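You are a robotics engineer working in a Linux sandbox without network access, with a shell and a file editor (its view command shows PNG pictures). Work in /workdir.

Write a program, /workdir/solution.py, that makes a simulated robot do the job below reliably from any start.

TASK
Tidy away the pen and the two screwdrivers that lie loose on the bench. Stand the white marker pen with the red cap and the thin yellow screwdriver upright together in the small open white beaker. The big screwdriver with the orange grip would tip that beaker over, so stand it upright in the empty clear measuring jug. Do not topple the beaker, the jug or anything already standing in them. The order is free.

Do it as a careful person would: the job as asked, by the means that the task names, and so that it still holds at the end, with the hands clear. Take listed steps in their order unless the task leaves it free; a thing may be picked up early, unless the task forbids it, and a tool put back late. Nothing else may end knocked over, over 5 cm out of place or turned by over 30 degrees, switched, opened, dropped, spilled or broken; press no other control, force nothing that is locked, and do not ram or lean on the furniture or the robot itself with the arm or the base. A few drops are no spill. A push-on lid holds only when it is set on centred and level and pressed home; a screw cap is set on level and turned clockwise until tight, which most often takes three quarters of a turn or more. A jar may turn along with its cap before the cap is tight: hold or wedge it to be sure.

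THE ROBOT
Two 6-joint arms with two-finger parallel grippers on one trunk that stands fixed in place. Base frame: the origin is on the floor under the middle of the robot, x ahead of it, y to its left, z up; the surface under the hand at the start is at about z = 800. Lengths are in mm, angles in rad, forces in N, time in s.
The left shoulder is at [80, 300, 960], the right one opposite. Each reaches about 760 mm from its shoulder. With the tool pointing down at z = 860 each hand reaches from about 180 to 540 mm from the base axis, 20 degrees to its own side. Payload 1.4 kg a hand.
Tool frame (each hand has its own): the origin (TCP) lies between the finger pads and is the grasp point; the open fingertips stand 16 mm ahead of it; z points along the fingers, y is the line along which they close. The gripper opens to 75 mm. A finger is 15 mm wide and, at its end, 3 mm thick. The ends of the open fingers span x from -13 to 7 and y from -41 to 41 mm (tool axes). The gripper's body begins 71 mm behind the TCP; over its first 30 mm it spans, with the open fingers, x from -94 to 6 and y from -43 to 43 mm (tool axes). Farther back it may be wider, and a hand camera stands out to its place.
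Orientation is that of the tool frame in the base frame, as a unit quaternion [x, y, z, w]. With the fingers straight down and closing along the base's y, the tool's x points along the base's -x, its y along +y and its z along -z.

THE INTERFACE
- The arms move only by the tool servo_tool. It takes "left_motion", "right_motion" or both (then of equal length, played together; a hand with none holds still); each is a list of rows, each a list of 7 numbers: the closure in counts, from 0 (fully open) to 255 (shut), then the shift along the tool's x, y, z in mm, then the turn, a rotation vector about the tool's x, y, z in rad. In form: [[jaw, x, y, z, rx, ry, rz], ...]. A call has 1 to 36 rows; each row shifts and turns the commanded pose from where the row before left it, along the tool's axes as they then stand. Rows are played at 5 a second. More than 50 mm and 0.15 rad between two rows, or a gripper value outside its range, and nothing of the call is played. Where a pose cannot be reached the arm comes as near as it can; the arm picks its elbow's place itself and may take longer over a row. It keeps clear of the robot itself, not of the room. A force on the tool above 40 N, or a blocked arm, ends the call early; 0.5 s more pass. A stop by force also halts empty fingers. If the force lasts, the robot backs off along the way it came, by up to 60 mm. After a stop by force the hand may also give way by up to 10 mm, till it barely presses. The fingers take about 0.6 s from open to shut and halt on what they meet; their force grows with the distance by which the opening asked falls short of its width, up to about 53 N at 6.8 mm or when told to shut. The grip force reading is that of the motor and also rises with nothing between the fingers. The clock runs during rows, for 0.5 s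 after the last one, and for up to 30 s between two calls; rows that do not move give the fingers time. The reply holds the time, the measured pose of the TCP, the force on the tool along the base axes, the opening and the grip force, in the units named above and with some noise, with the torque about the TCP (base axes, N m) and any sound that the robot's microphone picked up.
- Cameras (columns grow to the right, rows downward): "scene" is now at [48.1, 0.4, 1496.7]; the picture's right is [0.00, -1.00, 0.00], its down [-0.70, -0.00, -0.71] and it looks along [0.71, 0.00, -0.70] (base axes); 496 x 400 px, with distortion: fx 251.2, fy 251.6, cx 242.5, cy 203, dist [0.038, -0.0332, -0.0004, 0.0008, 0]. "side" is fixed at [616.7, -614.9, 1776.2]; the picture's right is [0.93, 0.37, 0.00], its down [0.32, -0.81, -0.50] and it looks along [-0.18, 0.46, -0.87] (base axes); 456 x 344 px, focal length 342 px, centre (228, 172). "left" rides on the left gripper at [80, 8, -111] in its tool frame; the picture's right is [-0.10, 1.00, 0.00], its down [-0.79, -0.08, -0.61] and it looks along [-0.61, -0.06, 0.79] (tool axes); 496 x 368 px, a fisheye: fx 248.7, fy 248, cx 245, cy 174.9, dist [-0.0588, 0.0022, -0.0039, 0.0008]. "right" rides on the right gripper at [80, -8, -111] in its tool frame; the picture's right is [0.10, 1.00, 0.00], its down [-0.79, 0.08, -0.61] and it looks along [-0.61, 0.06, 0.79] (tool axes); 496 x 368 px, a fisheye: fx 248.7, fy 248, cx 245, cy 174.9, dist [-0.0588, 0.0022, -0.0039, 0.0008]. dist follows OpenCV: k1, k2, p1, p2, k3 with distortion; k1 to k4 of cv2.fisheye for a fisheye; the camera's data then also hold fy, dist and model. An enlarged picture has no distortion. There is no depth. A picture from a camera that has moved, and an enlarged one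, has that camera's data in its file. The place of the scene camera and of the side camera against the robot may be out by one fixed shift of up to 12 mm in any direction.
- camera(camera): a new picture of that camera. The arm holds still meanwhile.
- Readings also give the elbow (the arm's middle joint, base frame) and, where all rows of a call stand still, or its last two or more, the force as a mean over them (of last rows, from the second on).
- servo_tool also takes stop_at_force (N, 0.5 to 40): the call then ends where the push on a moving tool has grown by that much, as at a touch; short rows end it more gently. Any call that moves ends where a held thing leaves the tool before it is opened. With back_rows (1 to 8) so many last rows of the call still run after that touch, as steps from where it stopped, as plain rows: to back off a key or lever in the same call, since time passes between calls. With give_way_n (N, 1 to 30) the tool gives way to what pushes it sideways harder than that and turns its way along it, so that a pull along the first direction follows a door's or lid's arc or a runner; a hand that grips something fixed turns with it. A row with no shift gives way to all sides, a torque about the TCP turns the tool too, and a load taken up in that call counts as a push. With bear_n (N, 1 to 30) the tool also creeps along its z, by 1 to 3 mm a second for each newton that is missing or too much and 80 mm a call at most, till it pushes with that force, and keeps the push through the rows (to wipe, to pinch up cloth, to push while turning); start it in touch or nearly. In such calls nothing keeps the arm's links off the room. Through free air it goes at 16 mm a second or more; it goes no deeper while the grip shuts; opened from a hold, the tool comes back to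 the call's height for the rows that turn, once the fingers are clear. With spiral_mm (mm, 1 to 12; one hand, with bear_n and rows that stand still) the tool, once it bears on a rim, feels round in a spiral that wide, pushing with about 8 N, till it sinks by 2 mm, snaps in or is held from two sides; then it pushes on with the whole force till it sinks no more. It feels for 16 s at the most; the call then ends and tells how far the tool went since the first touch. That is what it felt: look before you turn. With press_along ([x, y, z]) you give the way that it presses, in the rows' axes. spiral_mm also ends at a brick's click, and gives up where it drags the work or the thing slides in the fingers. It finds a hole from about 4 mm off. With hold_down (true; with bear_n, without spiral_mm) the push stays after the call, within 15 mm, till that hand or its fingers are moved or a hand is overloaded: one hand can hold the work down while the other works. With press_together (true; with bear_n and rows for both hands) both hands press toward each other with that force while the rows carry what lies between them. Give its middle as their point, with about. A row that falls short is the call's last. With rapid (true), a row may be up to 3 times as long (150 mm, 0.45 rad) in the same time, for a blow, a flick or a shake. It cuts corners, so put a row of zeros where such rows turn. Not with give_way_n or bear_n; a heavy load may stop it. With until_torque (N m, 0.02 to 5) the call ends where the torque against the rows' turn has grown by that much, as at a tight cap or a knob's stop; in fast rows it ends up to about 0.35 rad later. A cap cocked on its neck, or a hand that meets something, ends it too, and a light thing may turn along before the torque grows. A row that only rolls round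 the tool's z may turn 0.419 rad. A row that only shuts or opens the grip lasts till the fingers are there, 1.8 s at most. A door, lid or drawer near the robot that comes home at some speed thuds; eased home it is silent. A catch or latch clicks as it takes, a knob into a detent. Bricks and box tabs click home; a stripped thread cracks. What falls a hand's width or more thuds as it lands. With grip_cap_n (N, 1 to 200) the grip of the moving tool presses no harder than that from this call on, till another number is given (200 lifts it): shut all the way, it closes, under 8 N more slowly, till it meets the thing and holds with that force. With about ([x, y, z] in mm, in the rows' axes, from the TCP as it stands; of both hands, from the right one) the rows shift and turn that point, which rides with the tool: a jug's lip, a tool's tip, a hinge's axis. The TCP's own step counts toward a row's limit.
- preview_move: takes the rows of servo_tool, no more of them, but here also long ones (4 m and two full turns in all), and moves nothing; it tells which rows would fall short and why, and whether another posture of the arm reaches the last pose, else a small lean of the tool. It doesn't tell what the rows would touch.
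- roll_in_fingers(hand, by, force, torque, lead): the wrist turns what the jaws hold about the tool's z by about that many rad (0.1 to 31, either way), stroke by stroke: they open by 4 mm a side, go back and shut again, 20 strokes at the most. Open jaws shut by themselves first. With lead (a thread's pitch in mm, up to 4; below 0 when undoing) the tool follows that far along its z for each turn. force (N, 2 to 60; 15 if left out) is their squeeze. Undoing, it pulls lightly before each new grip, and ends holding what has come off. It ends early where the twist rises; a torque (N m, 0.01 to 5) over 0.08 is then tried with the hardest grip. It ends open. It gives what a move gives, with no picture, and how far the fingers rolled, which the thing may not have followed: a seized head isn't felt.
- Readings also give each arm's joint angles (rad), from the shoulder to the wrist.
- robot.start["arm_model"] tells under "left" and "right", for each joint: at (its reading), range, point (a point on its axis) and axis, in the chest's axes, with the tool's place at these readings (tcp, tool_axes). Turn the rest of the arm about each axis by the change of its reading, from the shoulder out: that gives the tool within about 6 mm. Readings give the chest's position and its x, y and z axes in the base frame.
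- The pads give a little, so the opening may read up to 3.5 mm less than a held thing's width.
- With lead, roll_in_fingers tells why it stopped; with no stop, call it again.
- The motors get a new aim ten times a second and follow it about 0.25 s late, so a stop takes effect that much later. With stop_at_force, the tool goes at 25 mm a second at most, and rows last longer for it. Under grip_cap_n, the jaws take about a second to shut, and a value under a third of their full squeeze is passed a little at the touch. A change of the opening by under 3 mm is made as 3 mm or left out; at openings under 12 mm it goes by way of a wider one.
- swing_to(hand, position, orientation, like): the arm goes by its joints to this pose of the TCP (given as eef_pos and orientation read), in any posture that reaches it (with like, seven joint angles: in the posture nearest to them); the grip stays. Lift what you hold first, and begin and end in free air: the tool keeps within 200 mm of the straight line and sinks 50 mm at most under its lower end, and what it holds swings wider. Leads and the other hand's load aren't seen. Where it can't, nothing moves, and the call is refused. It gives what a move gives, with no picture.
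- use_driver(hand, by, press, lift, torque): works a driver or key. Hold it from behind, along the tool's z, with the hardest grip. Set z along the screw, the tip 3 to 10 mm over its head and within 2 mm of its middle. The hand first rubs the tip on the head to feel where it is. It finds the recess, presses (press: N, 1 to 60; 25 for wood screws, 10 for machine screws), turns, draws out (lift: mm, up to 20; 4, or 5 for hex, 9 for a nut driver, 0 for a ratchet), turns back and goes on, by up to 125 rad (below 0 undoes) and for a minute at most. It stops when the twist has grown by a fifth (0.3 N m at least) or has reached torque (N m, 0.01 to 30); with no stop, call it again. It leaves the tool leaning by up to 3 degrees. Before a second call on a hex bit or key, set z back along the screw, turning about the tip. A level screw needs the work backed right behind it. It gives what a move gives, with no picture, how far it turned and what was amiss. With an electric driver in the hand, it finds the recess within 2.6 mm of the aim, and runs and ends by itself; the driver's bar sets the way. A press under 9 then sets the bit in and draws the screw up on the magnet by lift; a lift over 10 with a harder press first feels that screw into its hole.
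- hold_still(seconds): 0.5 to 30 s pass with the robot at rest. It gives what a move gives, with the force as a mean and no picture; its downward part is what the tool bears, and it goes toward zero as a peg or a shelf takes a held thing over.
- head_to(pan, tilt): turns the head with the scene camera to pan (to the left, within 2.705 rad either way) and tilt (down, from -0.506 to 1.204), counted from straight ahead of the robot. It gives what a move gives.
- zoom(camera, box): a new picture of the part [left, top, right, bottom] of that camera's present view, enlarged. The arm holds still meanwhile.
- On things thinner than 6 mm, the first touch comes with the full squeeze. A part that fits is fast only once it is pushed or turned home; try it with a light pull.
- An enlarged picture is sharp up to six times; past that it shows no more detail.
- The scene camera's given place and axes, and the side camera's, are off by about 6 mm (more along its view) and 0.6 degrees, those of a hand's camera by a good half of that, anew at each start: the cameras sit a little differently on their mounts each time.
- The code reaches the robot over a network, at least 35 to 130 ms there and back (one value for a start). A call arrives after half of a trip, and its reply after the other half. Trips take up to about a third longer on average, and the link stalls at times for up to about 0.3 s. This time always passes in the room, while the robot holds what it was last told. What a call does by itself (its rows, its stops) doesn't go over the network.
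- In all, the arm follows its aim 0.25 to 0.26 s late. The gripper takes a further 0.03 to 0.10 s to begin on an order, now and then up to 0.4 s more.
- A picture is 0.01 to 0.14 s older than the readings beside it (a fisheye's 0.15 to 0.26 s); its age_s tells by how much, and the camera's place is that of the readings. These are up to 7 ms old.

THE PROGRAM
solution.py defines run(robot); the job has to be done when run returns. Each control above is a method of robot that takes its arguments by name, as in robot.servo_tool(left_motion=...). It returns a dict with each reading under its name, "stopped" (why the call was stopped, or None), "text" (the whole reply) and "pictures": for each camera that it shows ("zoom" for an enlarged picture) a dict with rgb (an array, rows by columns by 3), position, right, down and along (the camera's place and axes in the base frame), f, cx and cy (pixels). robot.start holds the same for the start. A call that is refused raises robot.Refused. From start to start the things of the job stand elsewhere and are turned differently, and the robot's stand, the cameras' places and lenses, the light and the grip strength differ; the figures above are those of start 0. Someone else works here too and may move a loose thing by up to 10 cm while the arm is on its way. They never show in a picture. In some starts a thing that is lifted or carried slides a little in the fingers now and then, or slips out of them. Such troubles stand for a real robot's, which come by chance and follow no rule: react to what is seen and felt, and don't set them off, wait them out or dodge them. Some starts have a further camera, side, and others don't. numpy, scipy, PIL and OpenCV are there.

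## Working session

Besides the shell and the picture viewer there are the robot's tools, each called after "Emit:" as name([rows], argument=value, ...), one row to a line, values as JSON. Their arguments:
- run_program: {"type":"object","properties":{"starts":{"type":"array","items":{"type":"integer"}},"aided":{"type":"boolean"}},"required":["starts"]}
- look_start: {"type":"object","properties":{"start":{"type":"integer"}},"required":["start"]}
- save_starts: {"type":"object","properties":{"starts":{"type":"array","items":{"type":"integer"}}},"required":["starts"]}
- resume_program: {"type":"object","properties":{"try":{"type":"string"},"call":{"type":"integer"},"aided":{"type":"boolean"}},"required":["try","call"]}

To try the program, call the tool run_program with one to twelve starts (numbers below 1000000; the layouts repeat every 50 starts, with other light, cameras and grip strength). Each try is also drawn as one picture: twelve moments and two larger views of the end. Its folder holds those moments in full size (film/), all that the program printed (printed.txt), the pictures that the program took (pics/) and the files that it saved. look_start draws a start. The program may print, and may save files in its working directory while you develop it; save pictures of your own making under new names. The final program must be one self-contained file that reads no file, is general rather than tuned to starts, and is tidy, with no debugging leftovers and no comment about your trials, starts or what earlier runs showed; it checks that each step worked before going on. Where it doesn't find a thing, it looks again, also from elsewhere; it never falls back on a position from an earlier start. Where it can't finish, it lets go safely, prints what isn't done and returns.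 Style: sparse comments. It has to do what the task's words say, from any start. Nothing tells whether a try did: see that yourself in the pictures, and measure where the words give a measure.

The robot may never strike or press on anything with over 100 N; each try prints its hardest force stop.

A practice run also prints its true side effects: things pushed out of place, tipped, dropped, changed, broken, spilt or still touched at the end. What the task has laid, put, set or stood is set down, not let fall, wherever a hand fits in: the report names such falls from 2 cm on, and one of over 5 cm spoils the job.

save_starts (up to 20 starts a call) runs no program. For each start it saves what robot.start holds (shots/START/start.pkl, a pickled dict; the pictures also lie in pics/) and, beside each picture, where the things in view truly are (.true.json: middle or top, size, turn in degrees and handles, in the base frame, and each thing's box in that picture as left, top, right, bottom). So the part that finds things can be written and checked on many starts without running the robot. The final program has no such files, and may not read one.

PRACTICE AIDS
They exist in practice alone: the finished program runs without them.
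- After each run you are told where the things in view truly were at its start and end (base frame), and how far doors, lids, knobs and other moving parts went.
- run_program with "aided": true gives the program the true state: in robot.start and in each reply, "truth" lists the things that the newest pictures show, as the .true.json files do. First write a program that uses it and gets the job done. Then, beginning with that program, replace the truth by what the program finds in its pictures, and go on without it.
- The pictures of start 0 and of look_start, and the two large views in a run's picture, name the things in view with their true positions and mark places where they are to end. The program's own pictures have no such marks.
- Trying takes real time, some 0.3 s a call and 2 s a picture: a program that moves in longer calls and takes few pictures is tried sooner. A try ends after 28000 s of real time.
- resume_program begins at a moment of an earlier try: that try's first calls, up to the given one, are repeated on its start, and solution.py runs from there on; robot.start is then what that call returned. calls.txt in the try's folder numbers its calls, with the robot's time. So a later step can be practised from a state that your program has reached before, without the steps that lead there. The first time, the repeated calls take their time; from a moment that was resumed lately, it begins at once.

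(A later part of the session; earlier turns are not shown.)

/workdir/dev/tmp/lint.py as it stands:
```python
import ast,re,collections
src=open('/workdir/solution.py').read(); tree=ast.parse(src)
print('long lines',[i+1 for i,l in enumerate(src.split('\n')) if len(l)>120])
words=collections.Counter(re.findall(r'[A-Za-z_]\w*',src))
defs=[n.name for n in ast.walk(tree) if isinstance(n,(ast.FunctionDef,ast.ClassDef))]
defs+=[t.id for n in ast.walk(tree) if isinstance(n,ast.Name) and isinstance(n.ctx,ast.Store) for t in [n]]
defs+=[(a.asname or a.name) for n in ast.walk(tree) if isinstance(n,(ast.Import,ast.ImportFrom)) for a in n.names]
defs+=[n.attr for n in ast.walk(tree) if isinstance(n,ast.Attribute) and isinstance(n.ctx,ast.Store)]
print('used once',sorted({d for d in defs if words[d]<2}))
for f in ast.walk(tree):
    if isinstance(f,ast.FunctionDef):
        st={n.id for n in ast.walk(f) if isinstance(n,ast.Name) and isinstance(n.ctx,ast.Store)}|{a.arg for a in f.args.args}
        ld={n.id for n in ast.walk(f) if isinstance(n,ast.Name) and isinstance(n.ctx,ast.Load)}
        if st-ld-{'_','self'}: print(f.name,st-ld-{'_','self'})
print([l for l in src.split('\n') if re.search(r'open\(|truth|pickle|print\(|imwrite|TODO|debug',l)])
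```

View /workdir/dev/m2.png

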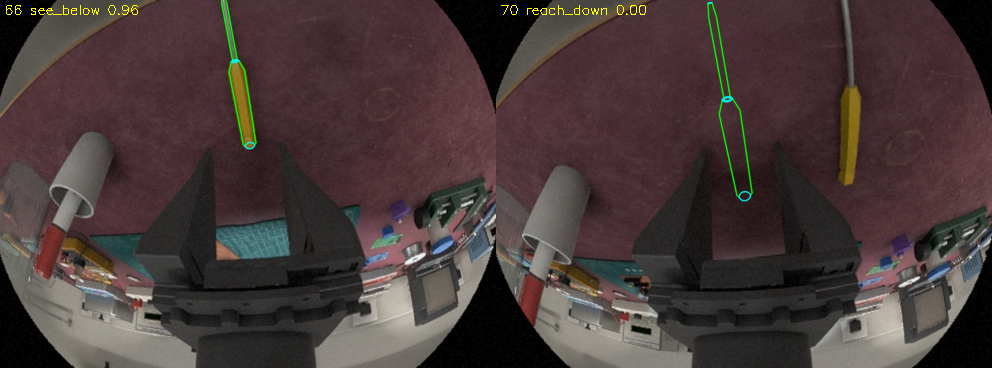

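View /workdir/dev/m1.png

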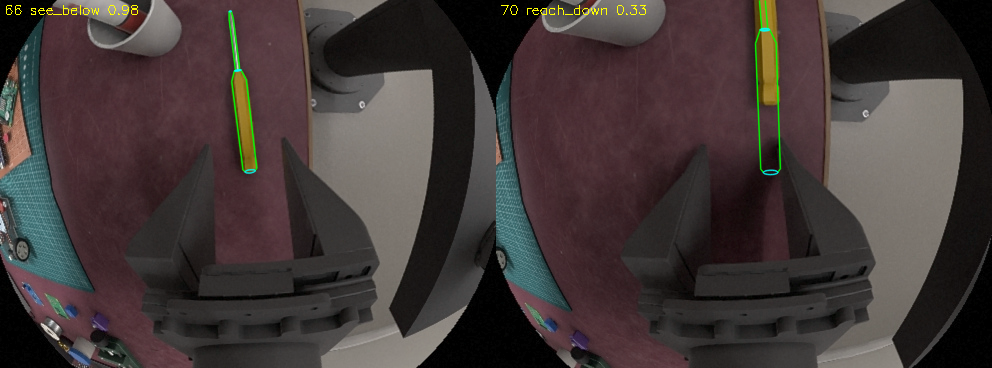

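```bash
cd /workdir/dev; mkdir -p bak6; cp p1_geom.py p2_see.py p3_plan.py p4_job.py p5_dev.py bak6/; ./build.sh final; python tmp/lint.py; wc /workdir/solution.py; cat p2_see.py
```

```text
1693 ../solution.py
long lines []
used once ['run']
['            print(f"Setback: {setback}.")', '        print(f"Not done: the {shape.name} is not seen standing in the {shape.goes_in}.")', '        print("Done: the pen and the thin screwdriver stand in the beaker, the big screwdriver in the jug.")']
 1693  9622 79674 /workdir/solution.py


# ---------------------------------------------------------------- pictures

MAT_CHROMA = np.array([0.47, 0.15], np.float32)
SURE, LIKELY, GLIMPSED = 0.55, 0.35, 0.2  # qualities of a fit


def ramp(x, zero, one):
    return np.clip((x - zero) / (one - zero), 0, 1)


def colour_cast(chroma):
    """The camera's cast: the small shift at which a picture shows most of both grey and the mat's colour."""
    bins = np.linspace(-1, 1, 101)
    counts = np.histogram2d(*chroma.T, bins=(bins, bins))[0]
    share = np.log(ndimage.gaussian_filter(counts, 2) / max(len(chroma), 1) + 1e-4)
    casts = np.stack(np.meshgrid(bins[1:], bins[1:], indexing="ij"), -1) - 0.01
    merit = share + ndimage.shift(share, -50 * MAT_CHROMA, order=1, mode="nearest") - 12 * (casts ** 2).sum(2)
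    return casts[np.unravel_index(merit.argmax(), merit.shape)]


class Picture:
    """A picture as soft maps of the colours that matter, to be read at points in space."""

    def __init__(self, data, shift=0.0):
        self.data = data
        self.eye = np.array(data["position"], float) + shift
        self.axes = np.array([data["right"], data["down"], data["along"]], float)
        self.height, self.width = data["rgb"].shape[:2]

    @cached_property
    def maps(self):
        light = np.log(cv2.GaussianBlur(self.data["rgb"].astype(np.float32), (0, 0), 0.8) + 6)
        chroma = light[..., [0, 2]] - light[..., [1]]
        value = light.mean(2)
        chroma -= colour_cast(chroma[value > 3][::5])
        mat = (np.abs(chroma - MAT_CHROMA).max(2) < 0.17) & (value > 3)
        if mat.mean() > 0.04:
            chroma -= np.median(chroma[mat], axis=0) - MAT_CHROMA
            value -= np.median(value[mat])
        else:
            value -= np.log(55)
        red, blue = chroma[..., 0], chroma[..., 1]
        vivid = np.hypot(red, blue)
        grey = ramp(vivid, 0.36, 0.16)
        maps = {
            "mat": ramp(np.hypot(red - MAT_CHROMA[0], blue - MAT_CHROMA[1]), 0.24, 0.12),
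            "red": ramp(red, 0.62, 0.98) * ramp(blue, -0.75, -0.45),
            "yellow": ramp(blue, -0.35, -0.95) * ramp(red, 0.46, 0.32) * ramp(red, -0.2, 0),
            "orange": ramp(blue, -0.02, -0.28) * ramp(red, 0.2, 0.32) * ramp(blue + red, -0.4, -0.2),
            "white": grey * ramp(value, 0.05, 0.5),
            "black": grey * ramp(value, 0.45, 0.1),
            "steel": ramp(vivid, 0.45, 0.2),
            "haze": ramp(red, 0.44, 0.3) * ramp(red, 0.02, 0.1) * ramp(np.abs(blue - 0.3 * red), 0.16, 0.08),
            "teal": ramp(red, -0.2, -0.4) * ramp(np.abs(blue), 0.25, 0.15),
            "dull": -vivid,
            "gleam": ramp(cv2.morphologyEx(value, cv2.MORPH_TOPHAT, np.ones((7, 7))), 0.02, 0.15),
        }
        maps["wire"] = np.maximum(ramp(cv2.morphologyEx(value, cv2.MORPH_BLACKHAT, np.ones((13, 13))), 0.03, 0.18),
                                  cv2.morphologyEx(maps["steel"], cv2.MORPH_TOPHAT, np.ones((13, 13))))
        return {name: m.astype(np.float32) for name, m in maps.items()}

    def posed(self, eye, axes):
        """The same picture with its camera at another pose, or at one pose for each row of points."""
        other = copy(self)
        other.eye, other.axes, other.maps = eye, axes, self.maps
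        return other

    def project(self, points):
        x, y, z = np.moveaxis((points - self.eye) @ self.axes.swapaxes(-1, -2), -1, 0)
        data, k = self.data, self.data.get("dist")
        if data.get("model") == "fisheye":
            r = np.hypot(x, y) + 1e-9
            t = np.minimum(np.arctan2(r, z), 1.4)
            scale = t * (1 + t * t * (k[0] + t * t * (k[1] + t * t * (k[2] + t * t * k[3])))) / r
        else:
            scale = 1 / np.maximum(z, 1e-3)
            if k is not None:
                r2 = np.minimum((x * x + y * y) * scale ** 2, 1.7)
                scale = scale * (1 + k[0] * r2 + k[1] * r2 * r2)
        return data["cx"] + data["f"] * x * scale, data["cy"] + data.get("fy", data["f"]) * y * scale

    def read(self, colour, points):
        """The colour's map at points (rows by columns by 3), and which of them are in view."""
        u, v = self.project(points)
        seen = (u >= 0) & (u <= self.width - 1) & (v >= 0) & (v <= self.height - 1)
        u, v = (np.where(seen, c, 0).astype(np.float32) for c in (u, v))
        return cv2.remap(self.maps[colour], u, v, cv2.INTER_LINEAR) * seen, seen

    def contrast(self, colour, inside, outside):
        (a, seen_a), (b, seen_b) = self.read(colour, inside), self.read(colour, outside)
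        return (a - b) * (seen_a & seen_b), seen_a & seen_b

    def box(self, points, pad, most=5.5):
        """A box to enlarge, at most so many times, that holds these points."""
        uv = np.array(self.project(np.asarray(points))).T
        low, high, size = uv.min(0) - pad, uv.max(0) + pad, np.array([self.width, self.height])
        span = size * np.clip(((high - low) / size).max(), 1 / most, 0.9)
        corner = np.clip((low + high - span) / 2, 0, size - span)
        return [int(c) for c in (*corner, *(corner + span))]


def climb(score, spread, rounds=8, first=1500):
    """Cross-entropy search round zero; score(offsets, slack) judges edges 'slack' mm to either side."""
    rng = np.random.default_rng(0)
    trials = rng.normal(size=(first, len(spread)))
    trials[0] = 0
    for slack in np.geomspace(3.5, 1.0, rounds):
        merit = score(trials * spread, slack) - 0.004 * (trials ** 2).sum(1)
        elite = trials[np.argsort(-merit)[:24]]
        cover = 1.5 * np.cov(elite.T) + 1e-5 * np.eye(len(spread))
        trials = np.vstack([elite, elite[rng.integers(12, size=300)]
                            + 0.6 * rng.multivariate_normal(np.zeros(len(spread)), cover, 300)])
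    return elite[:6].mean(0) * spread


def rod_evidence(picture, shape, tips, axes, slack, spans=None):
    """How well rods at these poses match a picture (up to 1), and the share of the evidence that is in view."""
    normal = unit(np.cross(axes, tips - picture.eye))
    distance = np.linalg.norm(np.cross(axes, tips - picture.eye), axis=1)[:, None]
    foot = ((picture.eye - tips) * axes).sum(1)[:, None]

    def slope(s):
        return (s - foot) / distance

    def points(s, aside):
        return tips[:, None] + (s + 0 * foot)[..., None] * axes[:, None] + aside[None, :, None] * normal[:, None]

    def used(s):
        return np.any([(a <= s) & (s <= b) for a, b in spans or [(0, shape.length)]], axis=0)

    total, in_view, whole = 0.0, 0.0, 0.0
    for k, (colour, outline) in enumerate(shape.sections):
        along, radii = np.array(outline, float).T
        s = np.repeat(np.linspace(along[0] + 3, along[-1] - 3, int((along[-1] - along[0]) / 8) + 2), 2)
        side = np.resize([-1.0, 1.0], len(s))
        r = np.interp(s, along, radii)
        within = np.maximum(r - slack, 0)
        pairs = [(points(s + np.sqrt(r * r - within ** 2) * slope(s), side * within), points(s, side * (r + slack)),
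                  used(s) * np.sqrt(along[-1] - along[0]) / len(s))]
        for end, way in ((0, -1), (-1, 1)):
            painted = 0 <= k + way < len(shape.sections) and shape.sections[k + way][1][-1 - end][1] > 0.8 * radii[end]
            if painted:
                edge = along[end] + radii[end] * slope(along[end])
            else:
                edge = way * np.max(way * along + radii * np.abs(slope(along)), axis=1, keepdims=True)
            steps = way * np.array([1, 2.5]) * slack * np.hypot(1, slope(along[end]))
            pairs.append((points(edge - steps, np.zeros(2)), points(edge + steps, np.zeros(2)),
                          used(along[end]) * np.full(2, 0.3 if colour in ("steel", "wire") else 0.8)))
        inside, outside = (np.concatenate([p[i] for p in pairs], axis=1) for i in (0, 1))
        weights = np.concatenate([p[2] for p in pairs]) * COLOUR_WEIGHT[colour]
        contrast, seen = picture.contrast(colour, inside, outside)
        total, in_view, whole = total + contrast @ weights, in_view + seen @ weights, whole + weights.sum()
    return total / whole, in_view / whole


def rod_quality(pictures, rod, spans):
    evidence, in_view = np.mean([rod_evidence(picture, rod.shape, rod.tip[None], rod.axis[None], 2.2, spans)
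                                 for picture in pictures], axis=0)[:, 0]
    return evidence / max(in_view, 0.5)


def fit_rod(pictures, guess, pivot, shifts, turns, spans=None, penalty=None):
    """Fits a rod near a guess. Shifts and turns about its pivot are vectors, as long as the doubt along them."""
    shifts, turns = np.reshape(shifts, (-1, 3)), np.reshape(turns, (-1, 3))

    def poses(offsets):
        axes = Rotation.from_rotvec(offsets[:, len(shifts):] @ turns).apply(guess.axis)
        return guess.at(pivot) + offsets[:, :len(shifts)] @ shifts - pivot * axes, axes

    def score(offsets, slack):
        tips, axes = poses(offsets)
        merit = sum(rod_evidence(picture, guess.shape, tips, axes, slack, spans)[0] for picture in pictures)
        return merit - penalty(tips, axes) if penalty else merit

    tips, axes = poses(climb(score, np.ones(len(shifts) + len(turns)))[None])
    rod = Rod(guess.shape, tips[0], axes[0])
    return rod, rod_quality(pictures, rod, spans)


def fit_lying(picture, guess, doubt):
    """A hand's camera is near enough to tell the rod's height as well."""
    shifts = np.diag([doubt, doubt, 9.0]) if picture.data.get("model") == "fisheye" else doubt * LEVEL
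    return fit_rod([picture], guess, 0.6 * guess.shape.length, shifts, rad(doubt / 2) * UP)


def best_fit(fits):
    return max(fits, key=lambda fit: fit[1], default=(None, 0.0))


def fit_either_way(picture, guess, doubt):
    flipped = Rod(guess.shape, guess.at(2 * guess.shape.landmark[1]), -guess.axis)
    return best_fit(fit_lying(picture, rod, doubt) for rod in (guess, flipped))


def fit_standing(pictures, guess, vessel):
    shape = guess.shape
    s = np.array([2.0, vessel.depth - 2])

    def through_wall(tips, axes):
        room = vessel.room((tips[:, None] + s[:, None] * axes[:, None]).reshape(-1, 3)).reshape(-1, 2)
        return 0.02 * np.maximum(shape.radius_at(s) - room - vessel.wall, 0).sum(1)

    seen_from = 0 if vessel.clear else vessel.height
    upright = Rod(shape, vessel.foot + vessel.floor * UP, UP)
    return best_fit(fit_rod(pictures, rod, 0, doubt * vessel.foot_radius * LEVEL, rad(lean) * LEVEL,
                            [(seen_from, shape.length)], through_wall)
                    for rod, doubt, lean in ((guess, 0.2, 9), (upright, 0.5, 20)))


def fit_held(pictures, guess, pinch, vessel, doubt):
    """Fits a rod that is held over or in a vessel, leaving out what the fingers and the vessel hide.

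    Returns the rod, the quality of the fit, and the number of pictures, from the first on, that show it there.
    """
    shape, hidden = guess.shape, 0 if vessel.clear else vessel.rim[2] - guess.tip[2]
    guess = replace(guess, shape=shape.held_up() if vessel.clear else shape)
    spans = [(hidden, pinch - 14), (pinch + 10, shape.length)]

    def fit(views, near, shifts):
        return fit_rod(views, near, pinch, shifts, rad(doubt / 3) * LEVEL * (hidden < 10), spans)

    if len(pictures) > 1:
        alone = [fit([picture], guess, 20 * picture.axes[:2])[0].at(pinch / 2) for picture in pictures]
        jump = crossing([picture.eye for picture in pictures], alone) - guess.at(pinch / 2)
        rod, quality = fit(pictures, guess, doubt * np.eye(3))
        other, its_quality = fit(pictures, guess.moved(jump), 4 * np.eye(3))
        if its_quality > quality + 0.02 and np.linalg.norm(jump) < 60:
            rod, quality = other, its_quality
        if all(rod_quality([picture], rod, spans) > GLIMPSED for picture in pictures):
            return replace(rod, shape=shape), quality, 2
    rod, quality = fit(pictures[:1], guess, doubt * LEVEL)
    return replace(rod, shape=shape), quality, 1


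def bench_grid(step):
    x, y = np.meshgrid(np.arange(200, 900, step), np.arange(-800, 800, step), indexing="ij")
    return np.stack([x, y, np.full(x.shape, BENCH)], -1).astype(float)


def distinct_best(merit, places, count):
    """Indices of the highest merits that lie well apart."""
    chosen = []
    for i in np.argsort(-merit)[:2000]:
        if merit[i] > 0.15 and all(np.linalg.norm(places[i] - places[j]) > 50 for j in chosen):
            chosen.append(i)
            if len(chosen) == count:
                break
    return chosen


def search_rod(picture, shape):
    """Likely places of a rod lying on the bench, with their quality."""
    colour, middle = shape.landmark
    grid = bench_grid(4.0) + shape.radius * UP
    hue = picture.read(colour, grid)[0]
    mat = ndimage.uniform_filter(picture.read("mat", grid)[0], 17)
    depth = ndimage.distance_transform_edt(hue > 0.5)
    likely = (depth > 0) & (depth >= ndimage.maximum_filter(depth, 3)) & (depth * 4 < shape.radius + 8)
    places = grid[likely][np.argsort(-mat[likely])[:500]]
    if not len(places):
        return []
    axes = np.tile(level(rad(np.arange(0, 360, 7.5))), (len(places), 1))
    places = np.repeat(places, 48, axis=0)
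    merit = rod_evidence(picture, shape, places - middle * axes, axes, 3.5)[0]
    return [fit_either_way(picture, Rod(shape, places[i] - middle * axes[i], axes[i]), 7)
            for i in distinct_best(merit, places, 3)]


def vessel_evidence(picture, vessel, feet, slack):
    """How well the outline of a vessel standing at these places matches a picture (up to 1)."""
    slack = slack * vessel.rim_radius / 24
    rays = feet[:, None] - picture.eye
    far = np.arctan2(rays[..., 1], rays[..., 0])
    angle = np.r_[np.linspace(-1.4, 1.4, 12), np.pi + np.linspace(-1.4, 1.4, 14), np.repeat([-1, 1], 8) * np.pi / 2]
    height = np.r_[np.ones(12), np.zeros(14), np.tile(np.linspace(0.1, 0.9, 8), 2)] * vessel.height
    radius = vessel.radius_at(BENCH + height)[:, None]
    centres, outward = feet[:, None] + height[:, None] * UP, level(far + angle)
    inside, outside = centres + (radius - slack) * outward, centres + (radius + slack) * outward
    return picture.contrast(vessel.colour, inside, outside)[0].mean(1)


def rim_evidence(picture, vessel, feet, slack):
    """How well the bright line of a clear vessel's rim matches a picture."""
    centres, outward = feet[:, None] + vessel.height * UP, level(rad(np.arange(0, 360, 8)))
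    on, outside = (centres + (vessel.rim_radius + by) * outward for by in (-1, 2.5 * slack + 2))
    return picture.contrast("gleam", on, outside)[0].mean(1)


def vessel_merit(picture, vessel, feet, slack):
    merit = vessel_evidence(picture, vessel, feet, slack)
    return merit + 1.5 * rim_evidence(picture, vessel, feet, slack) if vessel.clear else merit


def fit_vessel(picture, guess, doubt=8.0):
    def feet(offsets):
        return guess.foot + offsets @ LEVEL

    offset = climb(lambda offsets, slack: vessel_merit(picture, guess, feet(offsets), slack), np.full(2, doubt))
    return replace(guess, foot=feet(offset)), vessel_evidence(picture, guess, feet(offset[None]), 2.5)[0]


def aim_camera(picture, vessel):
    """Refits the pose of a hand's camera, so that the picture shows a vessel where it is known to be."""
    def posed(offsets):
        eye = picture.eye + offsets[..., 3:] * unit(vessel.rim - picture.eye)
        axes = picture.axes @ Rotation.from_rotvec(offsets[..., :3]).as_matrix()
        return picture.posed(eye[:, None] if offsets.ndim > 1 else eye, axes)

    def score(offsets, slack):
        return vessel_merit(posed(offsets), vessel, np.tile(vessel.foot, (len(offsets), 1)), slack)

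    aimed = posed(climb(score, np.r_[np.full(3, rad(3)), 8], first=4000))
    return aimed, vessel_evidence(aimed, vessel, vessel.foot[None], 2.5)[0]


def search_vessel(picture, kind):
    """Likely places of a vessel, with their quality."""
    grid = bench_grid(4.0)
    filled = np.all([picture.read(kind.colour, grid + t * kind.height * UP)[0] > 0.3 for t in (0, 0.15)], axis=0)
    places = grid[filled][:30000]
    if not len(places):
        return []
    merit = vessel_evidence(picture, kind, places, 4.0)
    return [fit_vessel(picture, replace(kind, foot=places[i]), 4) for i in distinct_best(merit, places, 3)]


def find_handle(picture, jug):
    """The direction in which a clear bar dulls what lies behind it."""
    ways = level(rad(np.arange(0, 360, 3)))
    path = np.array([(93, h) for h in range(40, 125, 7)] + [(r, 130) for r in (68, 75, 82)], float)
    bar = jug.foot + path[:, :1] * ways[:, None] + path[:, 1:] * UP
    along = np.where(path[:, 1:] < 130, UP, ways[:, None])
    aside = 13 * unit(np.cross(along, bar - picture.eye))
    duller = np.minimum(*[picture.contrast("dull", bar, bar + side * aside)[0] for side in (-1, 1)])
    return ways[np.argmax(np.clip(duller, -0.03, 0.1).mean(1))]


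class BenchMap:
    """Where the bench is, where it is bare, and where unknown things stand on it."""
    STEP = 4.0

    def __init__(self, pictures, things):
        grid = bench_grid(self.STEP)
        self.origin = grid[0, 0]
        mat, haze, teal = (np.max([p.read(c, grid)[0] for p in pictures], axis=0) > 0.5
                           for c in ("mat", "haze", "teal"))
        rays = (pictures[0].eye - grid) / (pictures[0].eye[2] - BENCH)
        known = np.zeros_like(mat)
        for thing in things:
            for height in range(0, 150, 12):
                known |= thing.distance((grid + height * rays).reshape(-1, 3)).reshape(mat.shape) < 10
        wide = ndimage.binary_opening(mat, iterations=5)
        top = np.zeros(mat.shape, np.uint8)
        if wide.any():
            cv2.fillConvexPoly(top, cv2.convexHull(np.argwhere(wide)[:, ::-1].astype(np.int32)), 1)
        top, inner = top > 0, ndimage.binary_erosion(top, iterations=4)
        bare = ~ndimage.binary_opening(~(mat | haze | known)) & top
        flat = ndimage.binary_closing(teal | bare, iterations=2) | bare
        self.to_anything = self.STEP * ndimage.distance_transform_edt(bare)
        self.to_clutter = self.STEP * ndimage.distance_transform_edt(flat | ~inner)

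    def look_up(self, field, points):
        index = np.rint((points - self.origin)[:, :2] / self.STEP).astype(int)
        return field[tuple(np.clip(index, 0, np.array(field.shape) - 1).T)]


class View:
    """A camera that stays put: its whole picture, and fresh enlargements of it."""

    def __init__(self, robot, camera, shift=0.0):
        self.robot, self.camera, self.shift = robot, camera, shift
        self.data = robot.camera(camera=camera)["pictures"][camera]

    @property
    def whole(self):
        return Picture(self.data, self.shift)

    def enlarged(self, box):
        return Picture(self.robot.zoom(camera=self.camera, box=box)["pictures"]["zoom"], self.shift)

    def close_up(self, points, pad=12):
        return self.enlarged(self.whole.box(points, pad))

    def tiles(self):
        if self.camera != "scene":
            return [self.whole]
        size = np.tile(self.data["rgb"].shape[1::-1], 2)
        return [self.enlarged([int(c) for c in size * (left, 0.24, left + 0.435, 0.675)]) for left in (0.1, 0.465)]
```

```bash
cd /workdir/dev; cat p3_plan.py; cat build.sh
```

```text
# ---------------------------------------------------------------- planning

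HOVER = 18  # of a rod's tip over the rim
APPROACH = 50  # of the hand over a lying rod
SAG = 10  # of a moving hand below its command
GRASP_PLAY = 15  # between each open finger and the rod
ROLLS = (0, 6, 12, 18, 25)  # of the hand round a lying rod, in degrees
STEEP_ROLLS = (30, 35, 40, 45)  # these reach further, but hold too little of the rod for standing it up


@dataclass
class Grasp:
    hand: str
    rod: Rod
    P: np.ndarray  # with the fingertips on the bench
    R: np.ndarray
    slant: float
    cost: float
    later_cost: float = 0.0  # of standing the rod up from this grasp
    lay_at: tuple = None  # tool pose for laying the rod down again, where it can't be stood up from this grasp

    @property
    def held(self):
        return self.rod.relative_to(self.P, self.R)

    @property
    def dip(self):
        """How far the lower fingertip goes down as the fingers open."""
        return GRASP_PLAY * abs(self.R[2, 1])

    @property
    def total(self):
        return self.cost + self.later_cost

    def following(self, rod):
        """The same grasp on the rod where it has now been seen."""
        spin = turn_between(self.rod.axis, rod.axis)
        return replace(self, rod=rod, P=rod.tip + spin @ (self.P - self.rod.tip), R=spin @ self.R)


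@dataclass
class Placing:
    held: Rod  # in the tool frame
    rod: Rod  # as it stands when it is let go, counted from the vessel's foot
    way: np.ndarray  # the line along which it comes down, per mm of height
    R: np.ndarray
    cost: float
    push: np.ndarray = None  # the way in which the rod that is there already has to be tipped first

    def pose(self, foot, height):
        """Tool pose with the rod's tip so high over the floor of a vessel at 'foot'."""
        R = turn_between(self.R @ self.held.axis, self.rod.axis) @ self.R
        return foot + self.rod.tip + height * self.way - R @ self.held.tip, R


def shortfall(value, wanted):
    return max(0.0, 1 - value / wanted) ** 2


def far_side(y):
    """The side of a vessel that is out of the way of a hand that comes from this y."""
    return level(-np.sign(y) * rad(60))


def grasp_opening(shape):
    return 2 * (shape.radius + GRASP_PLAY)


def release_opening(shape):
    return min(3.7 * shape.radius + 12, FULL_OPENING)


def grasp_pose(rod, s, slant, roll):
    """Tool pose for taking a lying rod at s from its tip, with the fingertips on the bench."""
    to_tip = -unit(rod.axis * (1, 1, 0))
    R = tool_axes(to_tip, turn(roll * to_tip) @ -UP, slant)
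    tips = np.array([(x, y * (rod.shape.radius + 2), 16) for x in (-6, 6) for y in (-1, 1)])
    height = BENCH - (tips @ R[2]).min()
    centre = rod.at(s)
    return centre + R[:, 2] * (height - centre[2]) / R[2, 2], R


def hidden_share(eye, points, centres, radii):
    """The share of these points that the balls hide from an eye."""
    rays = unit(points - eye)
    along = (centres - eye) @ rays.T
    off = np.sqrt(np.maximum(((centres - eye) ** 2).sum(1)[:, None] - along ** 2, 0))
    before = (along > 0) & (along < np.linalg.norm(points - eye, axis=1))
    return np.mean((before & (off < radii[:, None] + 6)).any(0))


class World:
    """What is known to be where, and the plans that follow from it."""

    def __init__(self, arms):
        self.arms = arms
        self.rods = {}
        self.vessels = {}
        self.keep_off = []  # room for a rod that was just let go and may lean any way
        self.failed = []  # (rod's name, hand, tool axes) of what didn't work out
        self.bench = None
        self.eye = None

    def shift(self, by):
        self.rods = {name: rod.moved(by) for name, rod in self.rods.items()}
        self.vessels = {name: vessel.moved(by) for name, vessel in self.vessels.items()}
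        self.bench.origin = self.bench.origin + by

    def standing_in(self, vessel):
        return [rod for rod in self.rods.values() if vessel.holds(rod)]

    def wariness(self, shape, hand, R):
        """Cost of doing much the same again as what has failed."""
        return sum(2 * np.exp(-(angle_between(R, axes) / 0.25) ** 2)
                   for *who, axes in self.failed if who == [shape.name, hand])

    def gap(self, hand, centres, radii, skip=()):
        """Least distance of these balls from the known things and from the other arm."""
        things = [t for name, t in {**self.rods, **self.vessels}.items() if name not in skip] + self.keep_off
        other, other_radii = self.arms[OTHER[hand]].balls()
        wide = other_radii > 8
        apart = np.linalg.norm(centres[:, None] - other[wide], axis=2) - other_radii[wide] - 15
        return (np.min([apart.min(1)] + [t.distance(centres) for t in things], axis=0) - radii).min()

    def over_clutter(self, centres, radii):
        """How far these balls may reach into the unknown things that stand on the bench."""
        if self.bench is None:
            return 0.0
        near = self.bench.look_up(self.bench.to_clutter, centres) < radii + 8
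        return np.max(BENCH + 55 - (centres[:, 2] - radii)[near], initial=0.0)

    def stance_cost(self, hand, P, R, opening, skip, least_margin=0.07):
        """Cost of having the hand at a lying rod, and of the way down to it; inf where it can't be."""
        low, high = inverse(hand, P - 6 * UP, R), inverse(hand, P + APPROACH * UP, R)
        margin = min(joint_margin(low), joint_margin(high))
        if margin < least_margin:
            return np.inf
        centres, radii = arm_balls(hand, low, opening)
        gap = min(self.gap(hand, centres + lift * UP, radii, skip) for lift in (6, 30, APPROACH))
        body = np.linalg.norm(centres - P, axis=1) > 70
        floor = (centres[body, 2] + 6 - radii[body]).min() - BENCH
        if gap < 2 or floor < 6:
            return np.inf
        return (2 * shortfall(margin, 0.25) + 5 * shortfall(gap, 20) + 2 * shortfall(floor, 22)
                + self.over_clutter(centres[body] + 6 * UP, radii[body]) / 15
                + self.over_clutter(centres[~body] + 6 * UP, radii[~body]) / 40)

    def grasps(self, rod, s, slants, rolls=ROLLS):
        found = []
        for hand, slant, roll in product(SIDE, rad(slants), np.union1d(rolls, np.negative(rolls))):
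            P, R = grasp_pose(rod, s, slant, rad(roll))
            cost = self.stance_cost(hand, P, R, grasp_opening(rod.shape), (rod.shape.name,))
            cost += (roll / (6 + 1.2 * rod.shape.radius)) ** 2 + self.wariness(rod.shape, hand, R)
            if cost < np.inf:
                found.append(Grasp(hand, rod, P, R, slant, cost))
        return sorted(found, key=lambda g: g.cost)

    def stands(self, shape):
        """Ways for a rod to stand in its vessel, leaning almost on the rim, each with its cost and its way in."""
        vessel = self.vessels[shape.goes_in]
        mates = [rod for rod in self.rods.values() if rod.shape.goes_in == vessel.name and rod.shape.name != shape.name]
        company = [rod for rod in mates if vessel.holds(rod)]
        out_of_the_way = [far_side(rod.tip[1]) for rod in mates if not vessel.holds(rod)]

        def apart(points):
            return np.min([np.full(len(points), np.inf)] + [rod.distance(points) for rod in company], axis=0)

        compass = level(rad(np.arange(0, 360, 30)))
        spots = np.vstack([np.zeros(3)] + [r * compass for r in (4, 8, 11, 14)])
        mouth = vessel.rim + spots
        entry = mouth[np.argmax(np.minimum(vessel.room(mouth), apart(mouth)))]
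        spots = spots[vessel.room(vessel.foot + spots) > shape.radius_at(3)]
        found = []
        for toward in compass if vessel.handle is None else compass[compass @ vessel.handle > -0.8]:
            options, own_spot = [], (vessel.reach(shape) - vessel.depth * np.tan(rad(vessel.lean))) * toward
            for tip in vessel.foot + vessel.floor * UP + (spots if company else [own_spot]):
                rod, way = vessel.leaning(shape, tip, toward), (entry - tip) / vessel.depth
                centres, radii = rod.balls()
                free = min((apart(centres + h * way) - radii).min() for h in (0, 20, 40, 60))
                outward = np.degrees(np.arctan2(rod.axis @ toward, rod.axis[2]))
                lean = np.degrees(np.arccos(rod.axis[2]))
                if not company:
                    options.append((sum(2 * (1 - toward @ away) for away in out_of_the_way), rod, way))
                elif free > -4 and lean < 24:
                    cost = 5 * shortfall(free, 8) + 0.5 * ((outward - 10) / 8) ** 2 + ((lean - outward) / 12) ** 2
                    options.append((cost, rod, way))
            if options:
                found.append(min(options, key=lambda option: option[0]))
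        return sorted(found, key=lambda option: option[0])

    def placing(self, hand, held, like=None):
        """The best way to stand a held rod (given in the tool frame) in its vessel, or None.

        Tool axes near to 'like' are preferred. A rod that is badly in the way is to be tipped aside first.
        """
        vessel = self.vessels[held.shape.goes_in]
        best = self.placing_as_it_is(hand, held, like)
        for rod in self.standing_in(vessel) if not best or best.cost > 7 else ():
            after, push = copy(self), far_side(SIDE[hand])
            after.rods = {**self.rods, rod.shape.name: vessel.leaning(rod.shape, rod.tip, push)}
            other = after.placing_as_it_is(hand, held, like)
            if other and (not best or other.cost + 4 < best.cost):
                best = replace(other, cost=other.cost + 4, push=push)
        return best

    def placing_as_it_is(self, hand, held, like):
        shape = held.shape
        vessel = self.vessels[shape.goes_in]
        own = tool_axes(-held.axis, UP, 0)
        best = None
        for stand_cost, rod, way in self.stands(shape):
            hover = (vessel.depth + HOVER) * way
            for heading in rad(np.arange(-120, 121, 12)):
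                R = tool_axes(-rod.axis, level(heading), 0) @ own.T
                P = rod.tip - R @ held.tip
                low, high = inverse(hand, P, R), inverse(hand, P + hover + 12 * UP, R)
                margin = min(joint_margin(low), joint_margin(high))
                if margin < 0.1:
                    continue
                cost = stand_cost + 2 * shortfall(margin, 0.4) + 1.2 * (1 - unit(rod.axis[:2]) @ level(heading)[:2])
                cost += self.wariness(shape, hand, R) + (0 if like is None else 1.5 * angle_between(like, R))
                if best and cost > best.cost:
                    continue
                centres, radii = arm_balls(hand, low, release_opening(shape))
                shut = arm_balls(hand, low, 2 * shape.radius)[0]
                swept = [shut + h * way for h in (0, 20, 45)] + [centres + h * UP for h in (0, 25)]
                gap = self.gap(hand, np.vstack(swept), np.tile(radii, len(swept)), (shape.name,))
                floor = (centres[:, 2] - radii).min() - BENCH
                if gap < 4 or floor < 8:
                    continue
                hidden = max(hidden_share(self.eye, points, centres + hover, radii)
                             for points in (rod.at(np.linspace(0, shape.grip - 25, 8)) + hover, vessel.corners()))
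                cost += (5 * shortfall(gap, 18) + 2 * shortfall(floor, 35) + self.over_clutter(centres, radii) / 15
                         + 2 * hidden + 6 * hidden ** 2)
                if not best or cost < best.cost:
                    best = Placing(held, rod.moved(-vessel.foot), way, R, cost)
        return best

    def lookouts(self, hand, vessel, rod):
        """Tool poses, best first, from which a hand sees a vessel and a rod from another side than the head does."""
        points = np.vstack([vessel.corners(), rod.at(np.linspace(0, rod.shape.grip - 25, 12))])
        in_the_way = [(4, self.arms[OTHER[hand]].balls())]
        in_the_way += [(1 if v.clear else 3, v.balls()) for v in self.vessels.values() if v is not vessel]
        from_head = unit((vessel.rim - self.eye) * (1, 1, 0))
        found = []
        for heading, slope, distance in product(-SIDE[hand] * rad(np.arange(20, 111, 10)), rad([15, 25, 35, 45]),
                                                np.array([250, 320]) + vessel.height):
            ray = np.cos(slope) * level(heading) - np.sin(slope) * UP
            eye = vessel.rim - distance * ray
            R = tool_axes(-UP, level(heading), np.arcsin(unit(eye - vessel.foot)[2]) + rad(12))
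            P = eye - R @ HAND_CAMERA
            q = inverse(hand, P, R)
            if joint_margin(q) < 0.1:
                continue
            centres, radii = arm_balls(hand, q, FULL_OPENING)
            gap = min(self.gap(hand, centres, radii), (centres[:, 2] - radii).min() - BENCH - 50)
            if gap > 35:
                cost = (sum(weight * hidden_share(eye, points, *balls) for weight, balls in in_the_way)
                        + 8 * hidden_share(self.eye, points, centres, radii) + 3 * (level(heading) @ from_head) ** 2
                        + slope + 2 * shortfall(gap, 90) + distance / 1000)
                found.append((cost, P, R))
        return [pose for _, *pose in sorted(found, key=lambda f: f[0])]

    def direct_grasp(self, rod):
        """The best grasp from which the rod can be stood in its vessel, or None."""
        best = None
        for way in [rod, rod.reversed()] if rod.shape.either_end else [rod]:
            tried = set()
            for grasp in self.grasps(way, way.shape.grip, (5, 12, 19, 26)):
                if (grasp.hand, grasp.slant) in tried or (best and grasp.cost > best.total):
                    continue
                tried.add((grasp.hand, grasp.slant))
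                if placing := self.placing(grasp.hand, grasp.held):
                    grasp.later_cost = placing.cost + 0.5 * way.shape.turned
                    best = grasp if not best or grasp.total < best.total else best
        return best

    def places_to_lay(self, rod):
        """Free places on the bench from which the rod can be stood up, best first, as (cost, offset, spin)."""
        shape, pivot = rod.shape, rod.at(rod.shape.carry[0])
        placings = {hand: [self.placing(hand, rod.relative_to(*grasp_pose(rod, shape.grip, rad(slant), 0)))
                           for slant in (5, 19)] for hand in SIDE}
        later = {hand: min((p.cost for p in found if p), default=np.inf) for hand, found in placings.items()}
        places = []
        for shift in [np.array([x, y, 0.0]) for x in range(-160, 161, 40) for y in range(-320, 321, 40)]:
            for yaw in rad(np.arange(-180, 180, 20)):
                spin = turn(yaw * UP)
                offset = pivot + shift - spin @ pivot
                laid = rod.moved(offset, spin)
                centres, radii = laid.balls()
                bare = np.min(self.bench.look_up(self.bench.to_anything, centres) - radii)
                for hand in SIDE if bare > 20 else ():
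                    margin = joint_margin(inverse(hand, *grasp_pose(laid, shape.grip, rad(12), 0)))
                    if margin > 0.12 and (room := min(bare, self.gap(hand, centres, radii, (shape.name,)))) > 20:
                        cost = 6 * shortfall(room, 75) + 2 * shortfall(margin, 0.35) + np.linalg.norm(shift) / 250
                        places.append((later[hand], cost + 0.05 * abs(yaw), offset, spin))
        return [place[1:] for place in sorted(places, key=lambda p: p[0] + p[1]) if place[0] < np.inf]

    def turning_grasp(self, rod):
        """A grasp that lays the rod down again where it can be taken for standing it up, or None."""
        shape = rod.shape
        angles = (-30, -20, -10, 0, 10, 20, 30), ROLLS + STEEP_ROLLS
        grasps = [replace(g, cost=g.cost + 2 * g.slant ** 2 + 0.4 * rank) for rank, s in enumerate(shape.carry)
                  for g in self.grasps(rod, s, *angles) + self.grasps(rod.reversed(), shape.length - s, *angles)]
        grasps = [g for hand in SIDE for g in sorted((g for g in grasps if g.hand == hand), key=lambda g: g.cost)[:12]]
        best, checks = None, 0
        for cost, offset, spin in self.places_to_lay(rod) if grasps else ():
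            options = [replace(g, lay_at=(offset + spin @ g.P, spin @ g.R)) for g in grasps]
            for g in options:
                g.later_cost = cost + self.stance_cost(g.hand, *g.lay_at, grasp_opening(shape), (shape.name,))
            grasp = min(options, key=lambda g: g.total)
            if grasp.total < (best.total if best else np.inf):
                checks += 1
                if after := self.direct_grasp(rod.moved(offset, spin)):
                    grasp.later_cost += after.total
                    best = grasp if not best or grasp.total < best.total else best
            if checks > (5 if best else 20):
                break
        return best

    def clearance(self, hand, q, opening, held):
        """The room round an arm and its load, allowing for sag and for the doubt about the load's far end."""
        centres, radii = arm_balls(hand, q, opening)
        if held:
            more, more_radii = held.balls()
            P, R, _ = forward(hand, q)
            centres = np.vstack([centres, P + more @ R.T])
            radii = np.r_[radii, more_radii + 0.07 * np.linalg.norm(more, axis=1)]
        centres = centres - SAG * UP
        return min(self.gap(hand, centres, radii, (held.shape.name,) if held else ()),
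                   (centres[:, 2] - radii).min() - BENCH, 30 - self.over_clutter(centres, radii) / 2)

    def stand_off(self, hand, P, R, held):
        """A place near P with room to spare, for as long as the held rod hasn't been measured against its vessel."""
        corners, opening = self.vessels[held.shape.goes_in].corners(), 2 * held.shape.radius

        def merit(place):
            q = inverse(hand, place, R)
            if joint_margin(q) < 0.05:
                return -np.inf
            hidden = hidden_share(self.eye, corners, *arm_balls(hand, q, opening))
            return self.clearance(hand, q, opening, held) + 0.1 * np.linalg.norm(place - P) - 40 * hidden ** 2

        return max((P + up * UP - back * unit(R[:, 2] * (1, 1, 0)) for back in (0, 25, 45) for up in (0, 15, 30)),
                   key=merit)

    def route(self, hand, start, goal, opening, held=None):
        """Joint-space waypoints from start to goal that keep the arm and its load clear."""
        ends = [(q, self.clearance(hand, q, opening, held)) for q in (start, goal)]

        def lack(stops, bearable):
            """By how much the way misses the gap that is wanted, which grows from either end."""
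            worst = 0.0
            for a, b in zip(stops, stops[1:]):
                for q in np.linspace(a, b, int(np.abs(b - a).max() / 0.04) + 2):
                    wanted = min(22, *(gap - 3 + 50 * np.abs(q - end).max() for end, gap in ends))
                    gap = self.clearance(hand, q, opening, held)
                    worst = max(worst, wanted - gap, np.inf if gap < min(wanted - 2, 4) else 0)
                    if worst >= bearable:
                        return worst
            return worst

        def detours():
            yield []
            for by in (0.12, 0.25, 0.4, 0.6, 0.85):
                a, b = (q + by * np.array([0, -0.6, -0.4, 0.3, 0, 0]) for q in (start, goal))
                yield from ([(a + b) / 2], [a], [b], [a, b], [a, np.r_[a[0], b[1:]], b], [a, np.r_[b[0], a[1:]], b])
            rng = np.random.default_rng(0)
            for spread in np.linspace(0.1, 0.5, 120):
                yield [q + spread * (rng.normal(size=6) * 0.6 - (0, 0.5, 0.3, 0, 0, 0)) for q in (start, goal)]

        best, least = None, np.inf
        for via in detours():
            stops = [start, *(np.clip(q, JOINT_MIN + 0.08, JOINT_MAX - 0.08) for q in via), goal]
            if (worst := lack(stops, least)) < least:
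                best, least = stops[1:], worst
                if least < 3:
                    break
        if best is None:
            raise Setback(f"no clear way for the {hand} arm")
        return best
#!/bin/bash
cd /workdir/dev
if [ "$1" = final ]; then cat p1_geom.py p2_see.py p3_plan.py p4_job.py > ../solution.py; else cat p1_geom.py p2_see.py p3_plan.py p4_job.py p5_dev.py > ../solution.py; fi
python -m py_compile ../solution.py && python -m pyflakes ../solution.py 2>/dev/null; wc -l ../solution.py
```

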